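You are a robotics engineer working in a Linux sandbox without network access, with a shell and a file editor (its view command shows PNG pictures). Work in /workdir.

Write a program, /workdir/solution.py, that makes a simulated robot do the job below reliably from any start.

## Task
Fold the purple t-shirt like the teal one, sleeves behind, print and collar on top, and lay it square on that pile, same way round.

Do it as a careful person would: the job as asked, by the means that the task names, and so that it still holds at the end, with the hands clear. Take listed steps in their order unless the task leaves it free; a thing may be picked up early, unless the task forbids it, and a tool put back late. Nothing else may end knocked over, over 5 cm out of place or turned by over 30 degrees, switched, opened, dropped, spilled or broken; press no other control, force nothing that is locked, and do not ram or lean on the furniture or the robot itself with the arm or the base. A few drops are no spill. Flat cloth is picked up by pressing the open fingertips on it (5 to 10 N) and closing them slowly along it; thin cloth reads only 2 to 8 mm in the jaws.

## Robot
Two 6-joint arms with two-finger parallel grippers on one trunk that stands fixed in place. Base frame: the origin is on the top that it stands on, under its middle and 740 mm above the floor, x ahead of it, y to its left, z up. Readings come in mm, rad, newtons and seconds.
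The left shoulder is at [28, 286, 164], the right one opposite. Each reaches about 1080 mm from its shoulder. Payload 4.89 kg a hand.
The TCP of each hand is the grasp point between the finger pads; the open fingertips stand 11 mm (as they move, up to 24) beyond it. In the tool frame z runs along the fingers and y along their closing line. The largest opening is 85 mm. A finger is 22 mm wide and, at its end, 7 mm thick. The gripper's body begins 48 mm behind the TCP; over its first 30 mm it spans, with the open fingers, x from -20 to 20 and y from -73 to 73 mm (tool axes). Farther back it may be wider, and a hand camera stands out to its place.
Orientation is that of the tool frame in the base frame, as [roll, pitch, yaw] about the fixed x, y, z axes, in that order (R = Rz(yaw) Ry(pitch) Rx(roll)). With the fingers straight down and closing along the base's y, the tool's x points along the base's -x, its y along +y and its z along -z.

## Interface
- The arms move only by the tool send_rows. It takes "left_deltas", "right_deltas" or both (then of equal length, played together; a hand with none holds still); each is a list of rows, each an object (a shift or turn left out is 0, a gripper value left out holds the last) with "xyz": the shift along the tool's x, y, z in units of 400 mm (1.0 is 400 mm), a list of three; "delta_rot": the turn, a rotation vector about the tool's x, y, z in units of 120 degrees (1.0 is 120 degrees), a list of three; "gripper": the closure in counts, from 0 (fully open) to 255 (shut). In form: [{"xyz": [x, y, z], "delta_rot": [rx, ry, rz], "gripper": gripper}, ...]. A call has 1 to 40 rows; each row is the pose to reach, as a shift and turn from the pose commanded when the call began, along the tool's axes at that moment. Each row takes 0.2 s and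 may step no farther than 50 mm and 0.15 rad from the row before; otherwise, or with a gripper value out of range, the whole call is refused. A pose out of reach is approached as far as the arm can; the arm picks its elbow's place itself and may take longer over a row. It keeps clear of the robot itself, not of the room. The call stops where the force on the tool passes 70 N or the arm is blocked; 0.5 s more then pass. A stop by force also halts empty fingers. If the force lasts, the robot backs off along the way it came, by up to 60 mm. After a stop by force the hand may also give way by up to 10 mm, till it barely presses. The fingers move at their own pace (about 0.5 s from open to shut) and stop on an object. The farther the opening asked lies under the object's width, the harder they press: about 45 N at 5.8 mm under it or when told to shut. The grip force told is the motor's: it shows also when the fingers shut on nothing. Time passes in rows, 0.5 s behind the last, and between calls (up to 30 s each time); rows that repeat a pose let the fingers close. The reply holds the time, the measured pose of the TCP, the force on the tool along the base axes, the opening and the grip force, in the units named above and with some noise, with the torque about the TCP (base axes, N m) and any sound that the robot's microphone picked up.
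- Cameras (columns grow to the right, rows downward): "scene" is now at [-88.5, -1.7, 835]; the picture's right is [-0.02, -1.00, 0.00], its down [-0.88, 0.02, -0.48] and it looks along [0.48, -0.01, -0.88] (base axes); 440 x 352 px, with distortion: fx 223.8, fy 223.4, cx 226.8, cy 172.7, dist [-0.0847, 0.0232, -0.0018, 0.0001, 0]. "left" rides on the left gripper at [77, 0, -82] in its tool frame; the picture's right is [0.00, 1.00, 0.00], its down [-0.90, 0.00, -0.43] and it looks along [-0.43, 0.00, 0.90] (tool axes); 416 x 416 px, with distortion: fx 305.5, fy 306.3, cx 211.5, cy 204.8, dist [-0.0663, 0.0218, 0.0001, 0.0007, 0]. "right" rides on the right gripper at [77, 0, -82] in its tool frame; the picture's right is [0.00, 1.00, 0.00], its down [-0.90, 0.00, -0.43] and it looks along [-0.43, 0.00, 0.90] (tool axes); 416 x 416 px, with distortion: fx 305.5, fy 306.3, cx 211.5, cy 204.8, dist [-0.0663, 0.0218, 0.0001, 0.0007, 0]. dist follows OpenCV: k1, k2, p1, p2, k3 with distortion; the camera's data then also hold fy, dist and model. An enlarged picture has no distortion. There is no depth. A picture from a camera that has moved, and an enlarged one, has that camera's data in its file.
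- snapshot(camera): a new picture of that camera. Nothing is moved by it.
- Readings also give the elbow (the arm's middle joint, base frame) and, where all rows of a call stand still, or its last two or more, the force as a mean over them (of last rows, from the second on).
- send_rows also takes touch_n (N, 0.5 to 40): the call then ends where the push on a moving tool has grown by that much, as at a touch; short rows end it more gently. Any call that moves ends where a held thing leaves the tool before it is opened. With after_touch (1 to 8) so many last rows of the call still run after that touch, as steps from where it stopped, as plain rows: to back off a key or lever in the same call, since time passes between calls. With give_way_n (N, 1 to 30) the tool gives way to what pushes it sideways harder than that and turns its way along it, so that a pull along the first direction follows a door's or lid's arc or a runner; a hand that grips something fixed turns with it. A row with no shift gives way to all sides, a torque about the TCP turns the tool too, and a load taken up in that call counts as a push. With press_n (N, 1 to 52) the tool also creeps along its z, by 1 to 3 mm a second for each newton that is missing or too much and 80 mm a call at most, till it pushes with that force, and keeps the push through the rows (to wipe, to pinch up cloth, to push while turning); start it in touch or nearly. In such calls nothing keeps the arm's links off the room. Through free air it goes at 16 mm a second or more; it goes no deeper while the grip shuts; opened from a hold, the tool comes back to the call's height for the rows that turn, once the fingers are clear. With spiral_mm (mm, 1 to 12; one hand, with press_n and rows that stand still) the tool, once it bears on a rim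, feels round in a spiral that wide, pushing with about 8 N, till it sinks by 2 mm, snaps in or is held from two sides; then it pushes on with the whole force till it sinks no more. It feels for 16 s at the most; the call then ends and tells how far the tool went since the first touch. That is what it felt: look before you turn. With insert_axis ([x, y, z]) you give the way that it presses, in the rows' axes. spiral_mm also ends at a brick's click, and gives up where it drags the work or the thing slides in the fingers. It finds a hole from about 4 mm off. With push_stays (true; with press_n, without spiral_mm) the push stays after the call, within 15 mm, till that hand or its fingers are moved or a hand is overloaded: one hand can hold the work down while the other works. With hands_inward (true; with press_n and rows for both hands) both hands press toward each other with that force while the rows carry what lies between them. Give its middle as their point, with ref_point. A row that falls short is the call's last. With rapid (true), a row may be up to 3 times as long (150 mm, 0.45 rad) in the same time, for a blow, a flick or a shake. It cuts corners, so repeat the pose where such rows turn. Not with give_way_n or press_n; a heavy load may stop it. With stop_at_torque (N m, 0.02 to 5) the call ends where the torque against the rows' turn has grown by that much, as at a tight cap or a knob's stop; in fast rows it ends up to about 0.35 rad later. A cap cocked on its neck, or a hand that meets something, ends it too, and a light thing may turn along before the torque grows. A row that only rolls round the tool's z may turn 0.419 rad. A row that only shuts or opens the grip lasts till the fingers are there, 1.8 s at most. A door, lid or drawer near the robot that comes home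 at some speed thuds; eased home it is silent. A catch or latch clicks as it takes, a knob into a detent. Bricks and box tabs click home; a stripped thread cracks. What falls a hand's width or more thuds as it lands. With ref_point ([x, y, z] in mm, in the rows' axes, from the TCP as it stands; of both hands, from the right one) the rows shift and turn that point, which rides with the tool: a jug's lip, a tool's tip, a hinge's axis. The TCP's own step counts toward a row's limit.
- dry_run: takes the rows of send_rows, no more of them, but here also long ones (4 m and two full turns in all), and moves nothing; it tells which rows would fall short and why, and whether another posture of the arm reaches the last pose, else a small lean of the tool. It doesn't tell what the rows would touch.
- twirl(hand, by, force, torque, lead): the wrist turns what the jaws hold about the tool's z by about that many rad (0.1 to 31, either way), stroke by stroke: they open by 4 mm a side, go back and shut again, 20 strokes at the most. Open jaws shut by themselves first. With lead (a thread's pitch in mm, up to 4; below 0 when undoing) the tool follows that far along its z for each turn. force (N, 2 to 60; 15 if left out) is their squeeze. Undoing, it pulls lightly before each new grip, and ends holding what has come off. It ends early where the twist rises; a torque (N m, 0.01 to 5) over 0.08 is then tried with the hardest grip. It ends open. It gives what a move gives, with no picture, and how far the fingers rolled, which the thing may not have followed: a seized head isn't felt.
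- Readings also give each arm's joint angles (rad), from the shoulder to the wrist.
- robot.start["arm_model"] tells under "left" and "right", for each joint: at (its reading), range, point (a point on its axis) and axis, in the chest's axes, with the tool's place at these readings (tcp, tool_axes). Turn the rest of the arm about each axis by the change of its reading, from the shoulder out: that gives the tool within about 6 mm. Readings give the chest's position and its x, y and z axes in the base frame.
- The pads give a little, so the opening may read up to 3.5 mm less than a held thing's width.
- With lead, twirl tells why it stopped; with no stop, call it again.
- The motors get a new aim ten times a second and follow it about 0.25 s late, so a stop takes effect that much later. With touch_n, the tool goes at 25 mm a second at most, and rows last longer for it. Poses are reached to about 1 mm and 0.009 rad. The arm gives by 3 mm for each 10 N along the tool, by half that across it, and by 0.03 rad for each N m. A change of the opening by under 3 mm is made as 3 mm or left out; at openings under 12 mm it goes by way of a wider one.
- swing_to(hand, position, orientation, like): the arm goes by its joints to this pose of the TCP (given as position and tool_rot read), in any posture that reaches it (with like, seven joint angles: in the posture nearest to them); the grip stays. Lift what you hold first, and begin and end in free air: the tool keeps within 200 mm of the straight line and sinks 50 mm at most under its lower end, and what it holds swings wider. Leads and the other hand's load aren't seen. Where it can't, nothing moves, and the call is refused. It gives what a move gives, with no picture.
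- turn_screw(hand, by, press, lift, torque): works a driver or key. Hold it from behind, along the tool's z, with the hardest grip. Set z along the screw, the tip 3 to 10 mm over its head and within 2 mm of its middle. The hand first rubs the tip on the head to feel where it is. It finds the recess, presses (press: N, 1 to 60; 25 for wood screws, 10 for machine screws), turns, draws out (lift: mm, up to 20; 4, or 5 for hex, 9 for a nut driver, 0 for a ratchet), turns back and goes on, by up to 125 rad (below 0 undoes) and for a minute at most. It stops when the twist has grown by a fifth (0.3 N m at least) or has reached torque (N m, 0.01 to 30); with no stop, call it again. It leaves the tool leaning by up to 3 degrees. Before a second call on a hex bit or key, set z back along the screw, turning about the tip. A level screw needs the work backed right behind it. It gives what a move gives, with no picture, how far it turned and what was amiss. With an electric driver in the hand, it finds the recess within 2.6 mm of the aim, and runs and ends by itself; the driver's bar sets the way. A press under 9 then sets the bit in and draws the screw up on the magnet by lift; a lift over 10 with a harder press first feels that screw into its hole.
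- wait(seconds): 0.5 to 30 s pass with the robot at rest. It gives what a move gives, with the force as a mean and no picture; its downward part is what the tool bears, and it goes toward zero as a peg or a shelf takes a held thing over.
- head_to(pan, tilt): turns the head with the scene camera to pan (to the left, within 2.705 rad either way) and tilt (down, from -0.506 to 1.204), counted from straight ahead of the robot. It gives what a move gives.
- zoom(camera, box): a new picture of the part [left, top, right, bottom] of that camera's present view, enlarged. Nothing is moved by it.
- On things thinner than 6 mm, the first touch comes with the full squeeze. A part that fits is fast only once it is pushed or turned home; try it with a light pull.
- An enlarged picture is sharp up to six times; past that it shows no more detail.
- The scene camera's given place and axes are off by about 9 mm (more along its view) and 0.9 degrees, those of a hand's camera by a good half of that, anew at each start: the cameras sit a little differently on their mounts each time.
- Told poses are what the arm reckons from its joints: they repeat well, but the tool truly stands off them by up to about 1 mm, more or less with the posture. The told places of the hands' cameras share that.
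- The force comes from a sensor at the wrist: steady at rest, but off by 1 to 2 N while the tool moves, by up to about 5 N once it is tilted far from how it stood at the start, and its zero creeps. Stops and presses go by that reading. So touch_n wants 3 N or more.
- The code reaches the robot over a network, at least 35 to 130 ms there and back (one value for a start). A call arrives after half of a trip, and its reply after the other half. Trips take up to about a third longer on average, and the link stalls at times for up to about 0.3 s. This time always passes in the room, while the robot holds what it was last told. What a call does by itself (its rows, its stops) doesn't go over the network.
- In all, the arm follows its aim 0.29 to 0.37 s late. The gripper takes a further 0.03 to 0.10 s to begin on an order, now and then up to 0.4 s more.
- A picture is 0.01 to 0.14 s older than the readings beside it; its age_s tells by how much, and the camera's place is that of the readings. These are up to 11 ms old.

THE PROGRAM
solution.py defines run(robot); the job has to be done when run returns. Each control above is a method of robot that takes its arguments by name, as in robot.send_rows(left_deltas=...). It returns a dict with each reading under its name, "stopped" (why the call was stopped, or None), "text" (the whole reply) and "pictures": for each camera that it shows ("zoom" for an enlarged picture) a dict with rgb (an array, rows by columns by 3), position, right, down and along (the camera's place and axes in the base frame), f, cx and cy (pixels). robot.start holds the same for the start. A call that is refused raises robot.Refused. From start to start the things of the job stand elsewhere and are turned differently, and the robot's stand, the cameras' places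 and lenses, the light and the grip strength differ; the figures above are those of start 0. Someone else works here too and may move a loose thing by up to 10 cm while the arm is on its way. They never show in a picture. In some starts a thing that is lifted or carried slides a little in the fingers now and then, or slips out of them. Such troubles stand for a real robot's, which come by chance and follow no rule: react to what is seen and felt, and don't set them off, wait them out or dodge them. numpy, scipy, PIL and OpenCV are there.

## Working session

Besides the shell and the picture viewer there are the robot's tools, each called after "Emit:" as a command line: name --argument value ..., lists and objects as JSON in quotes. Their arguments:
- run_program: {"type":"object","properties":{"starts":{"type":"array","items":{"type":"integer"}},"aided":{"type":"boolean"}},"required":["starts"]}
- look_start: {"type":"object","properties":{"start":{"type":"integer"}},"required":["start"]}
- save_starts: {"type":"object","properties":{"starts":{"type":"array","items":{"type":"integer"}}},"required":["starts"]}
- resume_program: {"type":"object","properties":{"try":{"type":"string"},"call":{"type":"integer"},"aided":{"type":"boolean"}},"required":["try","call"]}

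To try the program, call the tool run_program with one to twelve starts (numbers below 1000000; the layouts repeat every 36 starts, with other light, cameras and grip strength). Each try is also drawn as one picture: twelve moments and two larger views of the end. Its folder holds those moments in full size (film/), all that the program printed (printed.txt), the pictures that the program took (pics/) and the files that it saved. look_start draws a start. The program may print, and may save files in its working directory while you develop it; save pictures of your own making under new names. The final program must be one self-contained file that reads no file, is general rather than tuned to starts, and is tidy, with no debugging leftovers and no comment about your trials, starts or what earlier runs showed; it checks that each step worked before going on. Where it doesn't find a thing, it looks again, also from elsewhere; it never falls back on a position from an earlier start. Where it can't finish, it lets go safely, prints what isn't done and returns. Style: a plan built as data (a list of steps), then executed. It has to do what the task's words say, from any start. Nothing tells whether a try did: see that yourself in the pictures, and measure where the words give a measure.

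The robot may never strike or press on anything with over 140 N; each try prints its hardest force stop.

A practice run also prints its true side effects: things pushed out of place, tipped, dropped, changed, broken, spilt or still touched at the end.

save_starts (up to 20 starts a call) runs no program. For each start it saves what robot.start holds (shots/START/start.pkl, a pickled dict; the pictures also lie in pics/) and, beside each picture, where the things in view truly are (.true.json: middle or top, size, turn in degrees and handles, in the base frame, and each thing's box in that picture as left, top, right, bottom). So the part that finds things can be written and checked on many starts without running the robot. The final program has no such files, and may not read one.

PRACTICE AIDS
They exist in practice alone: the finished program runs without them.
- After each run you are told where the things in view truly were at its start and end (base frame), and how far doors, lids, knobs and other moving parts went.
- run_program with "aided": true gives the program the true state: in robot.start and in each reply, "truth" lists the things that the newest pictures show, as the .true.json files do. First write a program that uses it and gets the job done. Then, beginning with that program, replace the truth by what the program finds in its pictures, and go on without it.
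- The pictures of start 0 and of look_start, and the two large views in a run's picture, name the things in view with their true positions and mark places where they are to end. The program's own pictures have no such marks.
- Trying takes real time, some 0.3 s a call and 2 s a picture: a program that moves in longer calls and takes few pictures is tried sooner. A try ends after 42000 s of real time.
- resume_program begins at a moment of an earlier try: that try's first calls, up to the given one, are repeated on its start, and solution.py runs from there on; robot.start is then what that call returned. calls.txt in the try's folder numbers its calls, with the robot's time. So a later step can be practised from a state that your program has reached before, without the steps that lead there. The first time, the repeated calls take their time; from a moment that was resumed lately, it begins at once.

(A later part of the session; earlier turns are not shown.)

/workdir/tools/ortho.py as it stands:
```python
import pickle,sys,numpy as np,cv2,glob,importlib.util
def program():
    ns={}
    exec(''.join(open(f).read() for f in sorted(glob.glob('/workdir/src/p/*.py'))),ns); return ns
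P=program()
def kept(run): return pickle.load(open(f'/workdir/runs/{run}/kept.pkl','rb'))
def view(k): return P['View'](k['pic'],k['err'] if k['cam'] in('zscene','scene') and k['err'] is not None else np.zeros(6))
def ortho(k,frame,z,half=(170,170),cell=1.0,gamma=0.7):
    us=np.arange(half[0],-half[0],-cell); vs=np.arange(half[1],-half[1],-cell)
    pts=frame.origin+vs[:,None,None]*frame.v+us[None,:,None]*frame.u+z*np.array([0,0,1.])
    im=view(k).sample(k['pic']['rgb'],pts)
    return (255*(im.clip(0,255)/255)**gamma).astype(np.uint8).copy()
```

Emit:
run_program --starts '[4,8,10,11,17,19,22,23,18,21,28,29]' --aided true

```text
start 4: the program ran to its end; ended at 170 s after 104 calls; force stops 0; side effects: none; picture: runs/026_start4/film.png
truly, at the start (base frame, mm): purple t-shirt middle [370.0, -100.0, 24.0], its own corners (two of the hem, then the upper outer ends) [[397.0, -85.0, 1.0], [373.0, -79.0, 1.0], [329.0, -134.0, 1.0], [365.0, -17.0, 7.0]], the middle of its top edge [386.0, -158.0, 10.0], 24% lying open; folded teal t-shirt middle [259.0, 283.0, 31.0], turned 76.0 degrees
truly, at the end (base frame, mm): purple t-shirt middle [281.0, 277.0, 57.0], its own corners (two of the hem, then the upper outer ends) [[174.0, 244.0, 43.0], [212.0, 347.0, 53.0], [235.0, 299.0, 46.0], [262.0, 290.0, 47.0]], the middle of its top edge [157.0, 292.0, 43.0], 28% lying open
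The purple t-shirt lies folded on the pile.

start 8: the program ran to its end; ended at 178 s after 107 calls; force stops 0; side effects: none; picture: runs/026_start8/film.png
truly, at the start (base frame, mm): purple t-shirt middle [359.0, -54.0, 24.0], its own corners (two of the hem, then the upper outer ends) [[388.0, -47.0, 1.0], [366.0, -35.0, 1.0], [310.0, -78.0, 1.0], [373.0, 27.0, 7.0]], the middle of its top edge [359.0, -115.0, 10.0], 23% lying open; folded teal t-shirt middle [283.0, 285.0, 31.0], turned 70.0 degrees
truly, at the end (base frame, mm): purple t-shirt middle [298.0, 278.0, 56.0], its own corners (two of the hem, then the upper outer ends) [[187.0, 259.0, 44.0], [250.0, 396.0, 44.0], [262.0, 276.0, 52.0], [288.0, 310.0, 53.0]], the middle of its top edge [180.0, 316.0, 43.0], 31% lying open
The purple t-shirt lies folded on the pile.

start 10: the program ran to its end; ended at 186 s after 113 calls; force stops 0; side effects: none; picture: runs/026_start10/film.png
truly, at the start (base frame, mm): purple t-shirt middle [338.0, -99.0, 24.0], its own corners (two of the hem, then the upper outer ends) [[369.0, -98.0, 1.0], [349.0, -82.0, 1.0], [286.0, -113.0, 1.0], [370.0, -23.0, 7.0]], the middle of its top edge [327.0, -159.0, 10.0], 23% lying open; folded teal t-shirt middle [286.0, 277.0, 31.0], turned 112.0 degrees; folded yellow t-shirt middle [288.0, 273.0, 10.0], turned 109.0 degrees
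truly, at the end (base frame, mm): purple t-shirt middle [298.0, 283.0, 58.0], its own corners (two of the hem, then the upper outer ends) [[239.0, 202.0, 43.0], [223.0, 306.0, 45.0], [251.0, 241.0, 57.0], [268.0, 306.0, 49.0]], the middle of its top edge [181.0, 237.0, 43.0], 29% lying open
The purple t-shirt lies folded on the pile.

start 11: the program ran to its end; ended at 179 s after 111 calls; force stops 0; side effects: none; picture: runs/026_start11/film.png
truly, at the start (base frame, mm): purple t-shirt middle [295.0, -89.0, 24.0], its own corners (two of the hem, then the upper outer ends) [[325.0, -85.0, 1.0], [304.0, -71.0, 1.0], [244.0, -108.0, 1.0], [318.0, -10.0, 7.0]], the middle of its top edge [289.0, -150.0, 10.0], 24% lying open; folded teal t-shirt middle [265.0, 300.0, 31.0], turned 70.0 degrees; folded yellow t-shirt middle [267.0, 293.0, 10.0], turned 67.0 degrees
truly, at the end (base frame, mm): purple t-shirt middle [287.0, 292.0, 56.0], its own corners (two of the hem, then the upper outer ends) [[174.0, 263.0, 43.0], [208.0, 382.0, 52.0], [241.0, 258.0, 62.0], [261.0, 326.0, 46.0]], the middle of its top edge [185.0, 342.0, 44.0], 27% lying open
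The purple t-shirt lies folded on the pile.

start 17: the program ran to its end; ended at 197 s after 119 calls; force stops 0; side effects: none; picture: runs/026_start17/film.png
truly, at the start (base frame, mm): purple t-shirt middle [314.0, -7.0, 24.0], its own corners (two of the hem, then the upper outer ends) [[344.0, -12.0, 1.0], [328.0, 8.0, 1.0], [259.0, -9.0, 1.0], [361.0, 61.0, 7.0]], the middle of its top edge [289.0, -62.0, 10.0], 23% lying open; folded teal t-shirt middle [319.0, 313.0, 31.0], turned 105.0 degrees; folded yellow t-shirt middle [320.0, 304.0, 10.0], turned 102.0 degrees
truly, at the end (base frame, mm): purple t-shirt middle [334.0, 317.0, 55.0], its own corners (two of the hem, then the upper outer ends) [[291.0, 211.0, 50.0], [258.0, 382.0, 50.0], [297.0, 270.0, 52.0], [285.0, 341.0, 49.0]], the middle of its top edge [199.0, 299.0, 40.0], 31% lying open; folded teal t-shirt middle [319.0, 313.0, 31.0], turned 105.0 degrees
The purple t-shirt lies folded on the pile.

start 19: the program ran to its end; ended at 482 s after 287 calls; force stops 0; side effects: purple tee is still touched; picture: runs/026_start19/film.png
truly, at the start (base frame, mm): purple t-shirt middle [271.0, 21.0, 24.0], its own corners (two of the hem, then the upper outer ends) [[300.0, 29.0, 1.0], [278.0, 41.0, 1.0], [222.0, -3.0, 1.0], [285.0, 103.0, 7.0]], the middle of its top edge [272.0, -39.0, 10.0], 24% lying open; folded teal t-shirt middle [294.0, 344.0, 31.0], turned 73.0 degrees; folded yellow t-shirt middle [296.0, 340.0, 10.0], turned 70.0 degrees
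truly, at the end (base frame, mm): purple t-shirt middle [251.0, -71.0, 7.0], its own corners (two of the hem, then the upper outer ends) [[428.0, 81.0, 10.0], [422.0, -214.0, 1.0], [207.0, -301.0, 9.0], [162.0, 161.0, 7.0]], the middle of its top edge [272.0, -50.0, 6.0], 68% lying open; folded yellow t-shirt middle [296.0, 340.0, 10.0], turned 70.0 degrees; folded teal t-shirt middle [294.0, 344.0, 31.0], turned 73.0 degrees
Could not fold in the left side: a move fell short (out of reach).
Could not see it lie spread: the shirt does not lie spread out.
Could not see the hem lie flat: the hem does not lie flat.
Could not see the hem lie flat: the hem does not lie flat.
Could not see the hem lie flat: the hem does not lie flat.
Could not see the hem lie flat: the hem does not lie flat.
Cap('time cap')

start 22: the program ran to its end; ended at 171 s after 108 calls; force stops 0; side effects: none; picture: runs/026_start22/film.png
truly, at the start (base frame, mm): purple t-shirt middle [340.0, -122.0, 24.0], its own corners (two of the hem, then the upper outer ends) [[371.0, -122.0, 1.0], [352.0, -105.0, 1.0], [287.0, -132.0, 1.0], [376.0, -47.0, 7.0]], the middle of its top edge [325.0, -181.0, 10.0], 23% lying open; folded teal t-shirt middle [285.0, 262.0, 31.0], turned 77.0 degrees; folded yellow t-shirt middle [287.0, 261.0, 10.0], turned 75.0 degrees
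truly, at the end (base frame, mm): purple t-shirt middle [301.0, 251.0, 56.0], its own corners (two of the hem, then the upper outer ends) [[216.0, 209.0, 46.0], [248.0, 315.0, 43.0], [252.0, 221.0, 66.0], [270.0, 289.0, 46.0]], the middle of its top edge [171.0, 284.0, 42.0], 29% lying open
The purple t-shirt lies folded on the pile.

start 23: the program ran to its end; ended at 182 s after 103 calls; force stops 0; side effects: none; picture: runs/026_start23/film.png
truly, at the start (base frame, mm): purple t-shirt middle [366.0, -104.0, 24.0], its own corners (two of the hem, then the upper outer ends) [[395.0, -94.0, 1.0], [372.0, -84.0, 1.0], [320.0, -132.0, 1.0], [374.0, -22.0, 7.0]], the middle of its top edge [372.0, -165.0, 10.0], 24% lying open; folded teal t-shirt middle [273.0, 276.0, 31.0], turned 104.0 degrees; folded yellow t-shirt middle [274.0, 267.0, 10.0], turned 101.0 degrees
truly, at the end (base frame, mm): purple t-shirt middle [291.0, 281.0, 57.0], its own corners (two of the hem, then the upper outer ends) [[215.0, 201.0, 43.0], [181.0, 323.0, 49.0], [279.0, 236.0, 57.0], [249.0, 294.0, 47.0]], the middle of its top edge [172.0, 254.0, 43.0], 28% lying open
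The purple t-shirt lies folded on the pile.

start 18: the program ran to its end; ended at 228 s after 133 calls; force stops 0; side effects: none; picture: runs/026_start18/film.png
truly, at the start (base frame, mm): purple t-shirt middle [121.0, 156.0, 24.0], its own corners (two of the hem, then the upper outer ends) [[97.0, 137.0, 1.0], [122.0, 135.0, 1.0], [157.0, 197.0, 1.0], [140.0, 75.0, 7.0]], the middle of its top edge [96.0, 211.0, 10.0], 23% lying open
truly, at the end (base frame, mm): purple t-shirt middle [244.0, -263.0, 55.0], its own corners (two of the hem, then the upper outer ends) [[373.0, -283.0, 48.0], [263.0, -398.0, 39.0], [250.0, -251.0, 46.0], [256.0, -262.0, 58.0]], the middle of its top edge [347.0, -306.0, 52.0], 30% lying open
The purple t-shirt lies folded on the pile.

start 21: the program ran to its end; ended at 200 s after 133 calls; force stops 0; side effects: none; picture: runs/026_start21/film.png
truly, at the start (base frame, mm): purple t-shirt middle [131.0, 156.0, 24.0], its own corners (two of the hem, then the upper outer ends) [[106.0, 138.0, 1.0], [131.0, 136.0, 1.0], [167.0, 196.0, 1.0], [146.0, 75.0, 7.0]], the middle of its top edge [108.0, 213.0, 10.0], 24% lying open; folded teal t-shirt middle [250.0, -232.0, 31.0], turned -107.0 degrees; folded yellow t-shirt middle [248.0, -227.0, 10.0], turned -110.0 degrees
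truly, at the end (base frame, mm): purple t-shirt middle [218.0, -223.0, 56.0], its own corners (two of the hem, then the upper outer ends) [[335.0, -187.0, 53.0], [295.0, -295.0, 51.0], [179.0, -212.0, 52.0], [215.0, -208.0, 47.0]], the middle of its top edge [333.0, -257.0, 44.0], 28% lying open
The purple t-shirt lies folded on the pile.

start 28: the program ran to its end; ended at 190 s after 120 calls; force stops 0; side effects: none; picture: runs/026_start28/film.png
truly, at the start (base frame, mm): purple t-shirt middle [302.0, 11.0, 24.0], its own corners (two of the hem, then the upper outer ends) [[332.0, 8.0, 1.0], [316.0, 27.0, 1.0], [248.0, 6.0, 1.0], [344.0, 82.0, 7.0]], the middle of its top edge [281.0, -46.0, 10.0], 23% lying open
truly, at the end (base frame, mm): purple t-shirt middle [274.0, 275.0, 57.0], its own corners (two of the hem, then the upper outer ends) [[173.0, 239.0, 46.0], [232.0, 338.0, 43.0], [219.0, 265.0, 53.0], [253.0, 303.0, 47.0]], the middle of its top edge [154.0, 330.0, 42.0], 30% lying open
The purple t-shirt lies folded on the pile.

start 29: the program ran to its end; ended at 209 s after 125 calls; force stops 0; side effects: none; picture: runs/026_start29/film.png
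truly, at the start (base frame, mm): purple t-shirt middle [156.0, -90.0, 24.0], its own corners (two of the hem, then the upper outer ends) [[185.0, -80.0, 1.0], [162.0, -70.0, 1.0], [110.0, -118.0, 1.0], [164.0, -8.0, 7.0]], the middle of its top edge [162.0, -151.0, 10.0], 23% lying open; folded teal t-shirt middle [241.0, 245.0, 31.0], turned 91.0 degrees; folded yellow t-shirt middle [243.0, 242.0, 10.0], turned 89.0 degrees
truly, at the end (base frame, mm): purple t-shirt middle [260.0, 246.0, 58.0], its own corners (two of the hem, then the upper outer ends) [[194.0, 194.0, 43.0], [169.0, 293.0, 47.0], [209.0, 246.0, 66.0], [210.0, 238.0, 58.0]], the middle of its top edge [138.0, 245.0, 43.0], 27% lying open
Could not see it lie spread: a sleeve is curled up.
The purple t-shirt lies folded on the pile.
```

```bash
cd /workdir; python3 tools/packs.py 026 4,8,10,11,17,22,23,18,21,28,29 6; grep -B6 -A3 '^!! fold_left' runs/026_start19/log.txt | cut -c1-260; grep '^site' runs/026_start19/log.txt
```

```text
4 u -90.0 99.0 v -115.0 neck [ 16. 101.] top 81.0 hem [[58, 73], [-51, 61]]
8 u -104.0 95.0 v -110.0 neck [  6. 107.] top 81.0 hem [[57, 81], [-93, 69]]
10 u -96.0 89.0 v -102.0 neck [ -2. 112.] top 82.0 hem [[52, 72], [-50, 48]]
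11 u -92.0 98.0 v -109.0 neck [-12.  90.] top 81.0 hem [[66, 73], [-58, 82]]
17 u -94.0 86.0 v -109.0 neck [-18. 120.] top 80.0 hem [[91, 53], [-82, 41]]
22 u -87.0 102.0 v -110.0 neck [  4. 116.] top 81.0 hem [[67, 55], [-43, 48]]
23 u -91.0 93.0 v -108.0 neck [ -3. 103.] top 79.0 hem [[59, 74], [-68, 78]]
18 u -106.0 88.0 v -117.0 neck [16. 81.] top 84.0 hem [[49, 92], [-106, 57]]
21 u -95.0 89.0 v -118.0 neck [ 0. 87.] top 82.0 hem [[68, 68], [-47, 61]]
28 u -92.0 92.0 v -103.0 neck [-16. 115.] top 82.0 hem [[65, 70], [-47, 42]]
29 u -96.0 95.0 v -106.0 neck [ -2. 103.] top 85.0 hem [[50, 48], [-49, 71]]
fold_left send_rows 3  t 91.8 real 1052  l[116, 101, 27] w31.6 r[403, 130, 28] w32.4
fold_left send_rows 6 P t 99.0 real 1181  l[116, 100, 27] w6.0 r[404, 130, 27] w6.8
WAYS [('l', (0.5, 15), [-1.0, 0.1], [0.0, 0.0], np.float64(-0.2)), ('r', (0.5, 15), [-1.0, 0.1], [0.0, 0.0], np.float64(-0.3))]
fold_left send_rows 8  t 100.7 real 1211  l[106, 32, 64] w2.4 r[376, -30, 107] w3.6
fold_left send_rows 3  t 101.7 real 1226  l[106, 32, 64] w2.4 r[371, -66, 93] w3.6
fold_left send_rows 2  t 102.6 real 1241  l[106, 32, 64] w2.4 r[367, -92, 70] w3.6
!! fold_left Trouble('a move fell short (out of reach)')
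fold_left send_rows 4  t 104.4 real 1256  l[106, 32, 155] w40.8 r[366, -92, 161] w40.4
check_spread send_rows 12  t 107.5 real 1258  l[560, 169, 381] w40.4 r[560, -169, 380] w40.4
!! check_spread Trouble('the shirt does not lie spread out')
site 500.0 [294. 344.   0.] 2.86 [ 88. -48.   0.] -0.14
site 500.0 [294. 344.   0.] 2.86 [ 88. -48.   0.] -0.14
```

View /workdir/view/b.png

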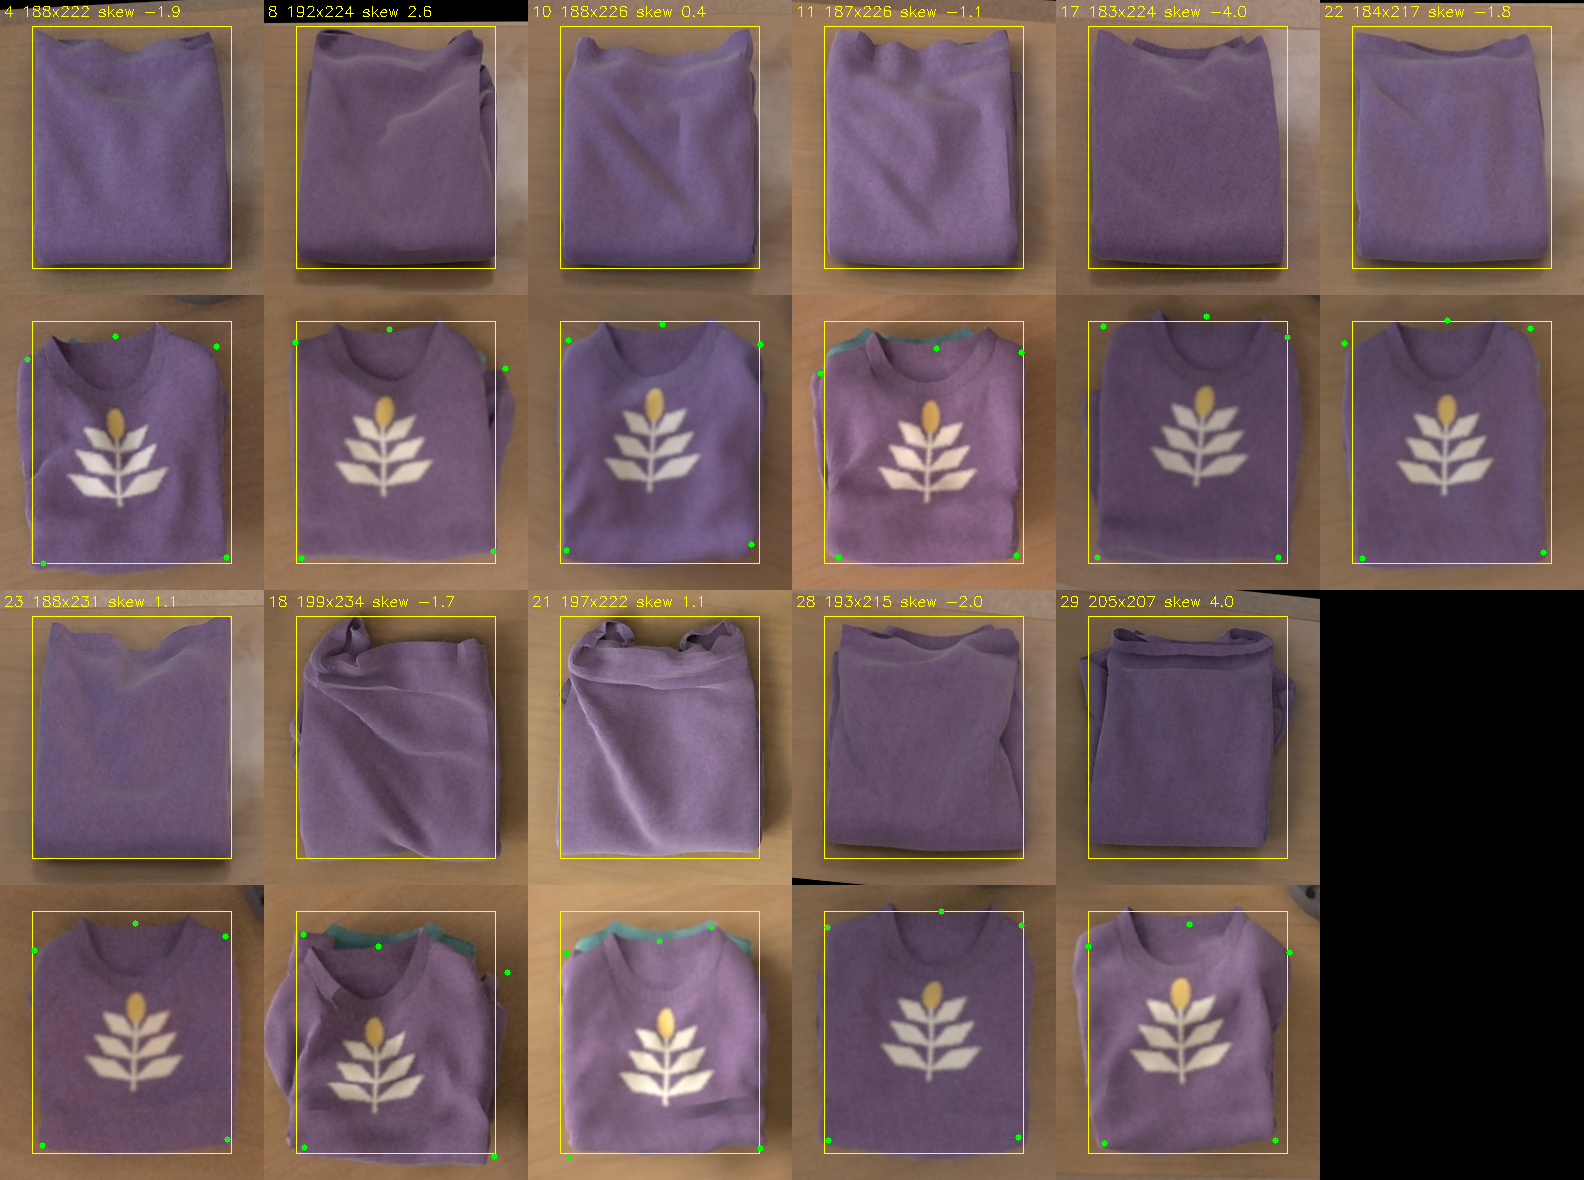

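```bash
cd /workdir && wc -l src/p/*.py && cat src/p/0_base.py src/p/1_find.py
```

```text
  260 src/p/0_base.py
  139 src/p/1_find.py
  107 src/p/2_shape.py
  183 src/p/3_rig.py
  154 src/p/4_moves.py
  423 src/p/5_steps.py
   51 src/p/6_plan.py
 1317 total
"""Fold the purple t-shirt like the teal one and lay it on that pile.

The shirt is spread in the air by its two sleeves, laid out, turned onto its face by the hem,
folded (both sides, then the hem) and turned over onto the pile. Lengths are in mm and angles
in rad, in the base frame.
"""
import itertools
from collections import namedtuple
from contextlib import suppress

import cv2
import numpy as np
from scipy import ndimage
from scipy.optimize import least_squares
from scipy.spatial.transform import Rotation

HANDS = ("left", "right")
SIDE = {"left": 1, "right": -1}
OTHER = {"left": "right", "right": "left"}
UP = np.array([0.0, 0.0, 1.0])
QUARTER = np.pi / 2

# The robot.
ARM_BASE = {hand: np.array([60.0, 420.0 * SIDE[hand], 0.0]) for hand in HANDS}
POST_RADIUS = 55        # the camera post stands at the origin
NEAREST = 80.0          # the least x at which the hands work in front of it
SHOULDER_HEIGHT = 164
UPPER_ARM = 425
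FOREARM = 392
WRIST_ASIDE = 134       # from the arm's plane to the wrist
WRIST_LINK = 100        # from the forearm's end to the wrist, in that plane
WRIST_BACK = 242        # from the TCP back to the wrist
WRIST_ROOM = 240        # the arm cannot bring its wrist nearer to its base than this
ELBOW_ROOM = 545        # an elbow stays within this y, for there may be a wall beside the table
FINGERTIPS = 24         # beyond the TCP
HAND_CAMERA = (77, 0, -82)
FULL_OPENING = 85
HEAD_TILT = 0.97

# The garments.
BODY_WIDTH = 312
BODY_LENGTH = 436
CUFF_LENGTH = 96
CUFF_TO_HEM = 335       # along the body
PACKET_WIDTH = 188      # the folded shirt
PACKET_LENGTH = 230
CLOTH_TOP = 5           # height of a shirt lying flat
PILE_WIDTH = 178        # as the scene camera sees its top
PILE_LENGTH = 219
PILE_TOP = 42


class Trouble(Exception):
    """A step did not work."""


class OutOfReach(Trouble):
    """The arms cannot do it that way; nothing was moved."""


# ---------------------------------------------------------------- geometry

def vec(x, y, z=0.0):
    return np.array([x, y, z], float)


def at(point, z):
    """The point, moved to height z."""
    return vec(point[0], point[1], z)


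def toward(angle):
    return vec(np.cos(angle), np.sin(angle))


def bearing(vector):
    return float(np.arctan2(vector[1], vector[0]))


def length(vector):
    return float(np.linalg.norm(vector))


def unit(vector):
    return vector / length(vector)


def wrap(angle):
    return (angle + np.pi) % (2 * np.pi) - np.pi


def aim(heading, dip=QUARTER):
    """The tool pointing along heading and dip below level, its camera on the underside.

    The fingers close level and across the heading; a dip of a quarter turn is straight down.
    """
    fingers_down = Rotation.from_matrix(np.diag([-1.0, 1.0, -1.0]))
    return Rotation.from_euler("yz", [dip - QUARTER, heading]) * fingers_down


def wrist_offset(hand, position, rotation):
    """From the arm's base to its wrist, seen from above."""
    return at(position - WRIST_BACK * rotation.apply(UP) - ARM_BASE[hand], 0)


def arm_way(hand, position, rotation):
    """The level way along the upright plane that the arm bends in."""
    offset = wrist_offset(hand, position, rotation)
    return toward(bearing(offset) + SIDE[hand] * np.arcsin(min(WRIST_ASIDE / length(offset), 1)))


def wrist_roll(hand, position, rotation):
    """The angle of the arm's last joint, which cannot pass half a turn."""
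    link = np.cross(rotation.apply(UP), np.cross(UP, arm_way(hand, position, rotation)))
    return bearing(-rotation.inv().apply(link))


def elbow(hand, position, rotation):
    """Where the elbow stands, seen from above."""
    fingers, offset = rotation.apply(UP), wrist_offset(hand, position, rotation)
    ahead = arm_way(hand, position, rotation)
    pitch = np.arctan2(fingers @ ahead, -fingers[2])
    out = offset @ ahead - WRIST_LINK * np.cos(pitch)
    up = position[2] - WRIST_BACK * fingers[2] - WRIST_LINK * np.sin(pitch) - SHOULDER_HEIGHT
    reach = np.hypot(out, up)
    bend = np.arccos(np.clip((UPPER_ARM ** 2 + reach ** 2 - FOREARM ** 2) / (2 * UPPER_ARM * reach), -1, 1))
    return ARM_BASE[hand] + UPPER_ARM * np.cos(np.arctan2(up, out) + bend) * ahead


def leaned(hand, position, rotation):
    """The rotation, leaned as far as the wrist and the elbow need."""
    for _ in range(60):
        way = wrist_offset(hand, position, rotation)
        if length(way) >= WRIST_ROOM:
            if abs(elbow(hand, position, rotation)[1]) <= ELBOW_ROOM:
                break
            way = unit(way) + vec(1.5, 0)
        rotation = Rotation.from_rotvec(0.015 * unit(np.cross(UP, way))) * rotation
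    return rotation


class Frame:
    """Axes on the table: u runs across the shirt (to its left), v along it."""

    def __init__(self, origin, angle):
        self.origin, self.angle = at(origin, 0), angle
        self.v, self.u = toward(angle), toward(angle + QUARTER)

    def point(self, u, v, z=0.0):
        return self.origin + u * self.u + v * self.v + z * UP

    def local(self, points):
        """The u and the v of the points."""
        offset = np.asarray(points) - self.origin
        return offset @ self.u, offset @ self.v


# ---------------------------------------------------------------- pictures

class View:
    """A picture with its camera, the mount's error (a turn and a shift) taken out."""

    def __init__(self, picture, error=np.zeros(6)):
        self.picture = picture
        self.origin = np.array(picture["position"]) + error[3:]
        axes = [picture["right"], picture["down"], picture["along"]]
        self.axes = Rotation.from_rotvec(error[:3]).apply(axes)

    def pixel(self, points):
        local = (np.asarray(points) - self.origin) @ self.axes.T
        flat = local[..., :2] / np.maximum(local[..., 2:], 1)
        picture = self.picture
        if "dist" in picture:
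            r2 = np.minimum((flat ** 2).sum(-1, keepdims=True), 2)
            flat = flat * (1 + picture["dist"][0] * r2 + picture["dist"][1] * r2 ** 2)
        focal = picture["f"], picture.get("fy", picture["f"])
        return flat * focal + (picture["cx"], picture["cy"])

    def scale(self, point):
        """Pixels to the millimetre at that point."""
        return self.picture["f"] / ((point - self.origin) @ self.axes[2])

    def sample(self, image, points):
        """The image's values where a grid of points appears in it; zero outside."""
        pixels = self.pixel(points).astype(np.float32)
        return cv2.remap(image.astype(np.float32), pixels[..., 0], pixels[..., 1], cv2.INTER_LINEAR)

    def tints(self):
        """Red and blue against green, which shadows hardly change, and the brightness (logs)."""
        logs = np.log(cv2.GaussianBlur(self.picture["rgb"].astype(np.float32), (0, 0), 0.8) + 6)
        return logs[..., 0] - logs[..., 1], logs[..., 2] - logs[..., 1], logs[..., 1]

    def colour(self, name):
        """Where the picture shows this colour. Wood, floor and greys have no magenta in them."""
        red, blue, _ = self.tints()
        magenta = 1.15 * red + blue
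        if name == "purple":
            return (magenta > 0.3) & (blue > -0.06)
        if name == "teal":
            return (magenta < -0.29) & (blue > -0.16)
        return (magenta < -0.16) & (blue < -0.33)


def largest(mask):
    """The mask's largest piece, with its holes filled."""
    labels, count = ndimage.label(mask)
    if count == 0:
        return mask
    return ndimage.binary_fill_holes(labels == 1 + np.argmax(np.bincount(labels.ravel())[1:]))


def disc(radius):
    size = 2 * int(round(radius)) + 1
    return cv2.getStructuringElement(cv2.MORPH_ELLIPSE, (size, size))


def morph(mask, operation, radius):
    return cv2.morphologyEx(mask.astype(np.uint8), operation, disc(radius)) > 0


def box_corners(low, high):
    return np.array([vec(x, y, z) for x in (low[0], high[0]) for y in (low[1], high[1])
                     for z in (low[2], high[2])])


def find_fingertips(picture, position, rotation):
    """The pixel at which the TCP of a shut gripper really appears, and how well it matched."""
    view = View(picture)
    red, blue, _ = view.tints()

    def outline(*parts):
        mask = np.zeros(red.shape, np.uint8)
        for low, high in parts:
            corners = view.pixel(position + rotation.apply(box_corners(low, high)))
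            cv2.fillConvexPoly(mask, cv2.convexHull(corners.round().astype(np.int32)), 1)
        return mask > 0

    body = outline(((-6, -10, -70), (6, 10, -45)))
    grey = np.hypot(red - np.median(red[body]), blue - np.median(blue[body])) < 0.14
    fingers = outline(((-11, -7, -14), (11, 7, 24)), ((-11, -13, -30), (11, 13, 6)))
    around = outline(((-17, -21, -4), (17, 21, 34))) & ~fingers
    weights = fingers / fingers.sum() - around / around.sum()
    rows, columns = ndimage.find_objects((fingers | around).astype(int))[0]
    scores = cv2.matchTemplate(grey.astype(np.float32), weights[rows, columns].astype(np.float32),
                               cv2.TM_CCORR)
    _, match, _, corner = cv2.minMaxLoc(scores)
    return view.pixel(position) + corner - (columns.start, rows.start), match


def mount_error(sightings):
    """The scene camera's error, from (picture, point, pixel) sightings of known points."""
    spread = np.array([0.012] * 3 + [7.0] * 3)

    def misfit(scaled):
        misses = [(View(picture, scaled * spread).pixel(point) - pixel) * 600 / picture["f"]
                  for picture, point, pixel in sightings]
        return np.concatenate(misses + [scaled])

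    return least_squares(misfit, np.zeros(6), loss="soft_l1", f_scale=2).x * spread


# ---------------------------------------------------------------- things on the table

Pile = namedtuple("Pile", "frame width length")  # the frame's v points to the collar


def grid(xs, ys, z=0.0):
    return np.stack(np.broadcast_arrays(xs[:, None], ys[None, :], float(z)), -1)


class Outline:
    """The largest piece of a level plane that a mask in a picture covers."""

    CELL = 1.5
    GRID = grid(np.arange(-150, 780, CELL), np.arange(-560, 620, CELL))

    def __init__(self, view, mask, height, name):
        self.view, self.height = view, height
        self.mask = largest(morph(self.lift(mask), cv2.MORPH_OPEN, 1))
        self.cells = self.GRID[self.mask]
        self.area = len(self.cells) * self.CELL ** 2
        if self.area < 8000:
            raise Trouble(f"the {name} is not in sight")
        rims, _ = cv2.findContours(self.mask.astype(np.uint8), cv2.RETR_EXTERNAL, cv2.CHAIN_APPROX_NONE)
        rim = max(rims, key=len)[:, 0]
        self.rim = self.GRID[rim[:, 1], rim[:, 0]]
        self.middle = self.cells.mean(0)

    def lift(self, image):
        """A mask of the picture, carried over to the plane."""
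        return self.view.sample(image, self.GRID + self.height * UP) > 0.5

    def covers(self, points):
        index = ((np.asarray(points) - self.GRID[0, 0]) / self.CELL).round().astype(int)
        rows, columns = self.mask.shape
        return self.mask[index[..., 0].clip(0, rows - 1), index[..., 1].clip(0, columns - 1)]

    def box(self, angle):
        """The tightest box around it, as (frame, width, length), with v within 45 degrees of angle."""
        (x, y), _, turn = cv2.minAreaRect(self.rim[:, :2].astype(np.float32))
        frame = Frame(vec(x, y), angle + wrap(4 * (np.radians(turn) - angle)) / 4)
        u, v = frame.local(self.rim)
        return frame, np.ptp(u), np.ptp(v)


def pale_mask(view, place):
    """Pale patches amid the purple shirt, which is at about that place."""
    scale = view.scale(place)
    cloth = largest(morph(view.colour("purple"), cv2.MORPH_OPEN, 1)) & view.colour("purple")
    red, _, brightness = view.tints()
    weight = cv2.GaussianBlur(cloth.astype(np.float32), (0, 0), 15 * scale)
    around = cv2.GaussianBlur(cloth * brightness, (0, 0), 15 * scale) / np.maximum(weight, 1e-3)
    return morph(cloth, cv2.MORPH_CLOSE, 20 * scale) & ~cloth & (brightness > around + 0.5) & (red < 0.3)


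def print_mask(view, place):
    """The print on the purple shirt: the largest cluster of pale patches."""
    pale, scale = pale_mask(view, place), view.scale(place)
    design = pale & largest(morph(pale, cv2.MORPH_DILATE, 5 * scale))
    return design & (design.sum() > 250 * scale ** 2)


def shows_print(outline):
    inside = outline.lift(pale_mask(outline.view, outline.middle)) & morph(outline.mask, cv2.MORPH_ERODE, 8)
    return inside.sum() * outline.CELL ** 2 > 600


def find_table_edge(view):
    """The x of the table's far edge: the sharpest change of colour that runs right across."""
    xs = np.arange(250.0, 760.0, 2.0)
    points = grid(xs, np.arange(-280.0, 281.0, 4.0))
    clothes = view.colour("purple") | view.colour("teal") | view.colour("yellow")
    hidden = morph(view.sample(clothes, points) > 0.5, cv2.MORPH_DILATE, 6)
    colours = np.stack([view.sample(tint, points) for tint in view.tints()], -1) * (4, 4, 1)
    change = ndimage.gaussian_filter(colours, (2, 2, 0), order=(1, 0, 0)) * ~hidden[..., None]
    strength = np.linalg.norm(np.median(change, axis=1), axis=1)
    if strength.max() < 0.012:
        raise Trouble("the table's far edge is not in sight")
    return xs[strength.argmax()]


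def find_pile(view):
    """The teal shirt. The yellow bud of its print points to the collar."""
    teal = Outline(view, view.colour("teal"), PILE_TOP - 8, "teal shirt")
    design = morph(teal.mask, cv2.MORPH_ERODE, 10) & ~teal.lift(view.colour("teal"))
    if design.sum() < 300:
        raise Trouble("the teal shirt's print is not in sight")
    points = teal.GRID[design]
    blue = view.sample(view.tints()[1], teal.GRID + teal.height * UP)[design]
    bud = points[blue <= np.percentile(blue, 5)]
    return Pile(*teal.box(bearing(np.median(bud, axis=0) - points.mean(0))))


Corner = namedtuple("Corner", "point edge inward score")


def find_corners(outline):
    """The outline's square corners, the cleanest first. Cuffs and hems have such corners.

    Each comes with the way along its straighter edge and the way from that edge into the cloth.
    """
    rim = outline.rim[::2]
    fits = []
    for index, point in enumerate(rim):
        around = np.roll(rim, -index, axis=0) - point
        sides = []
        for side in (around, np.roll(around[::-1], 1, axis=0)):
            far = np.linalg.norm(side, axis=1)
            near, whole = side[:np.argmax(far > 22) + 1], side[:np.argmax(far > 60) + 1]
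            sides.append((unit(near[-1]), unit(whole[-1]), np.abs(np.cross(near, unit(near[-1]))[:, 2]).max(),
                          np.abs(np.cross(whole, unit(whole[-1]))[:, 2]).max()))
        long, short = sorted(sides, key=lambda side: side[3])
        angle = np.arccos(np.clip(long[0] @ short[0], -1, 1))
        if angle < 2.3 and outline.covers(point + 8 * unit(long[0] + short[0])):
            inward = np.cross(UP, long[1])
            fits.append(Corner(point, long[1], inward * np.sign(inward @ short[0]),
                               long[3] + short[2] + 8 * abs(angle - QUARTER)))
    corners = []
    for fit in sorted(fits, key=lambda corner: corner.score):
        if all(length(fit.point - corner.point) > 35 for corner in corners):
            corners.append(fit)
    return corners


def begins_cuff(corner, corners):
    """Whether the corner's edge leads to another corner at the length of a cuff."""
    ways = [other.point - corner.point for other in corners]
    return any(abs(length(way) - CUFF_LENGTH) < 20 and way @ corner.edge > 0.93 * length(way) for way in ways)


def rank_corners(sightings):
    """The first sighting's corners, the cleanest in all sightings first. A raised one shifts between them."""
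    ranked = []
    for corner in sightings[0]:
        same = [other for corners in sightings for other in corners if length(other.point - corner.point) < 17]
        score = sum(min(other.score - 14, 0) for other in same)
        ranked.append(min(same, key=lambda other: other.score)._replace(point=corner.point, score=score))
    return sorted(ranked, key=lambda corner: corner.score)
```

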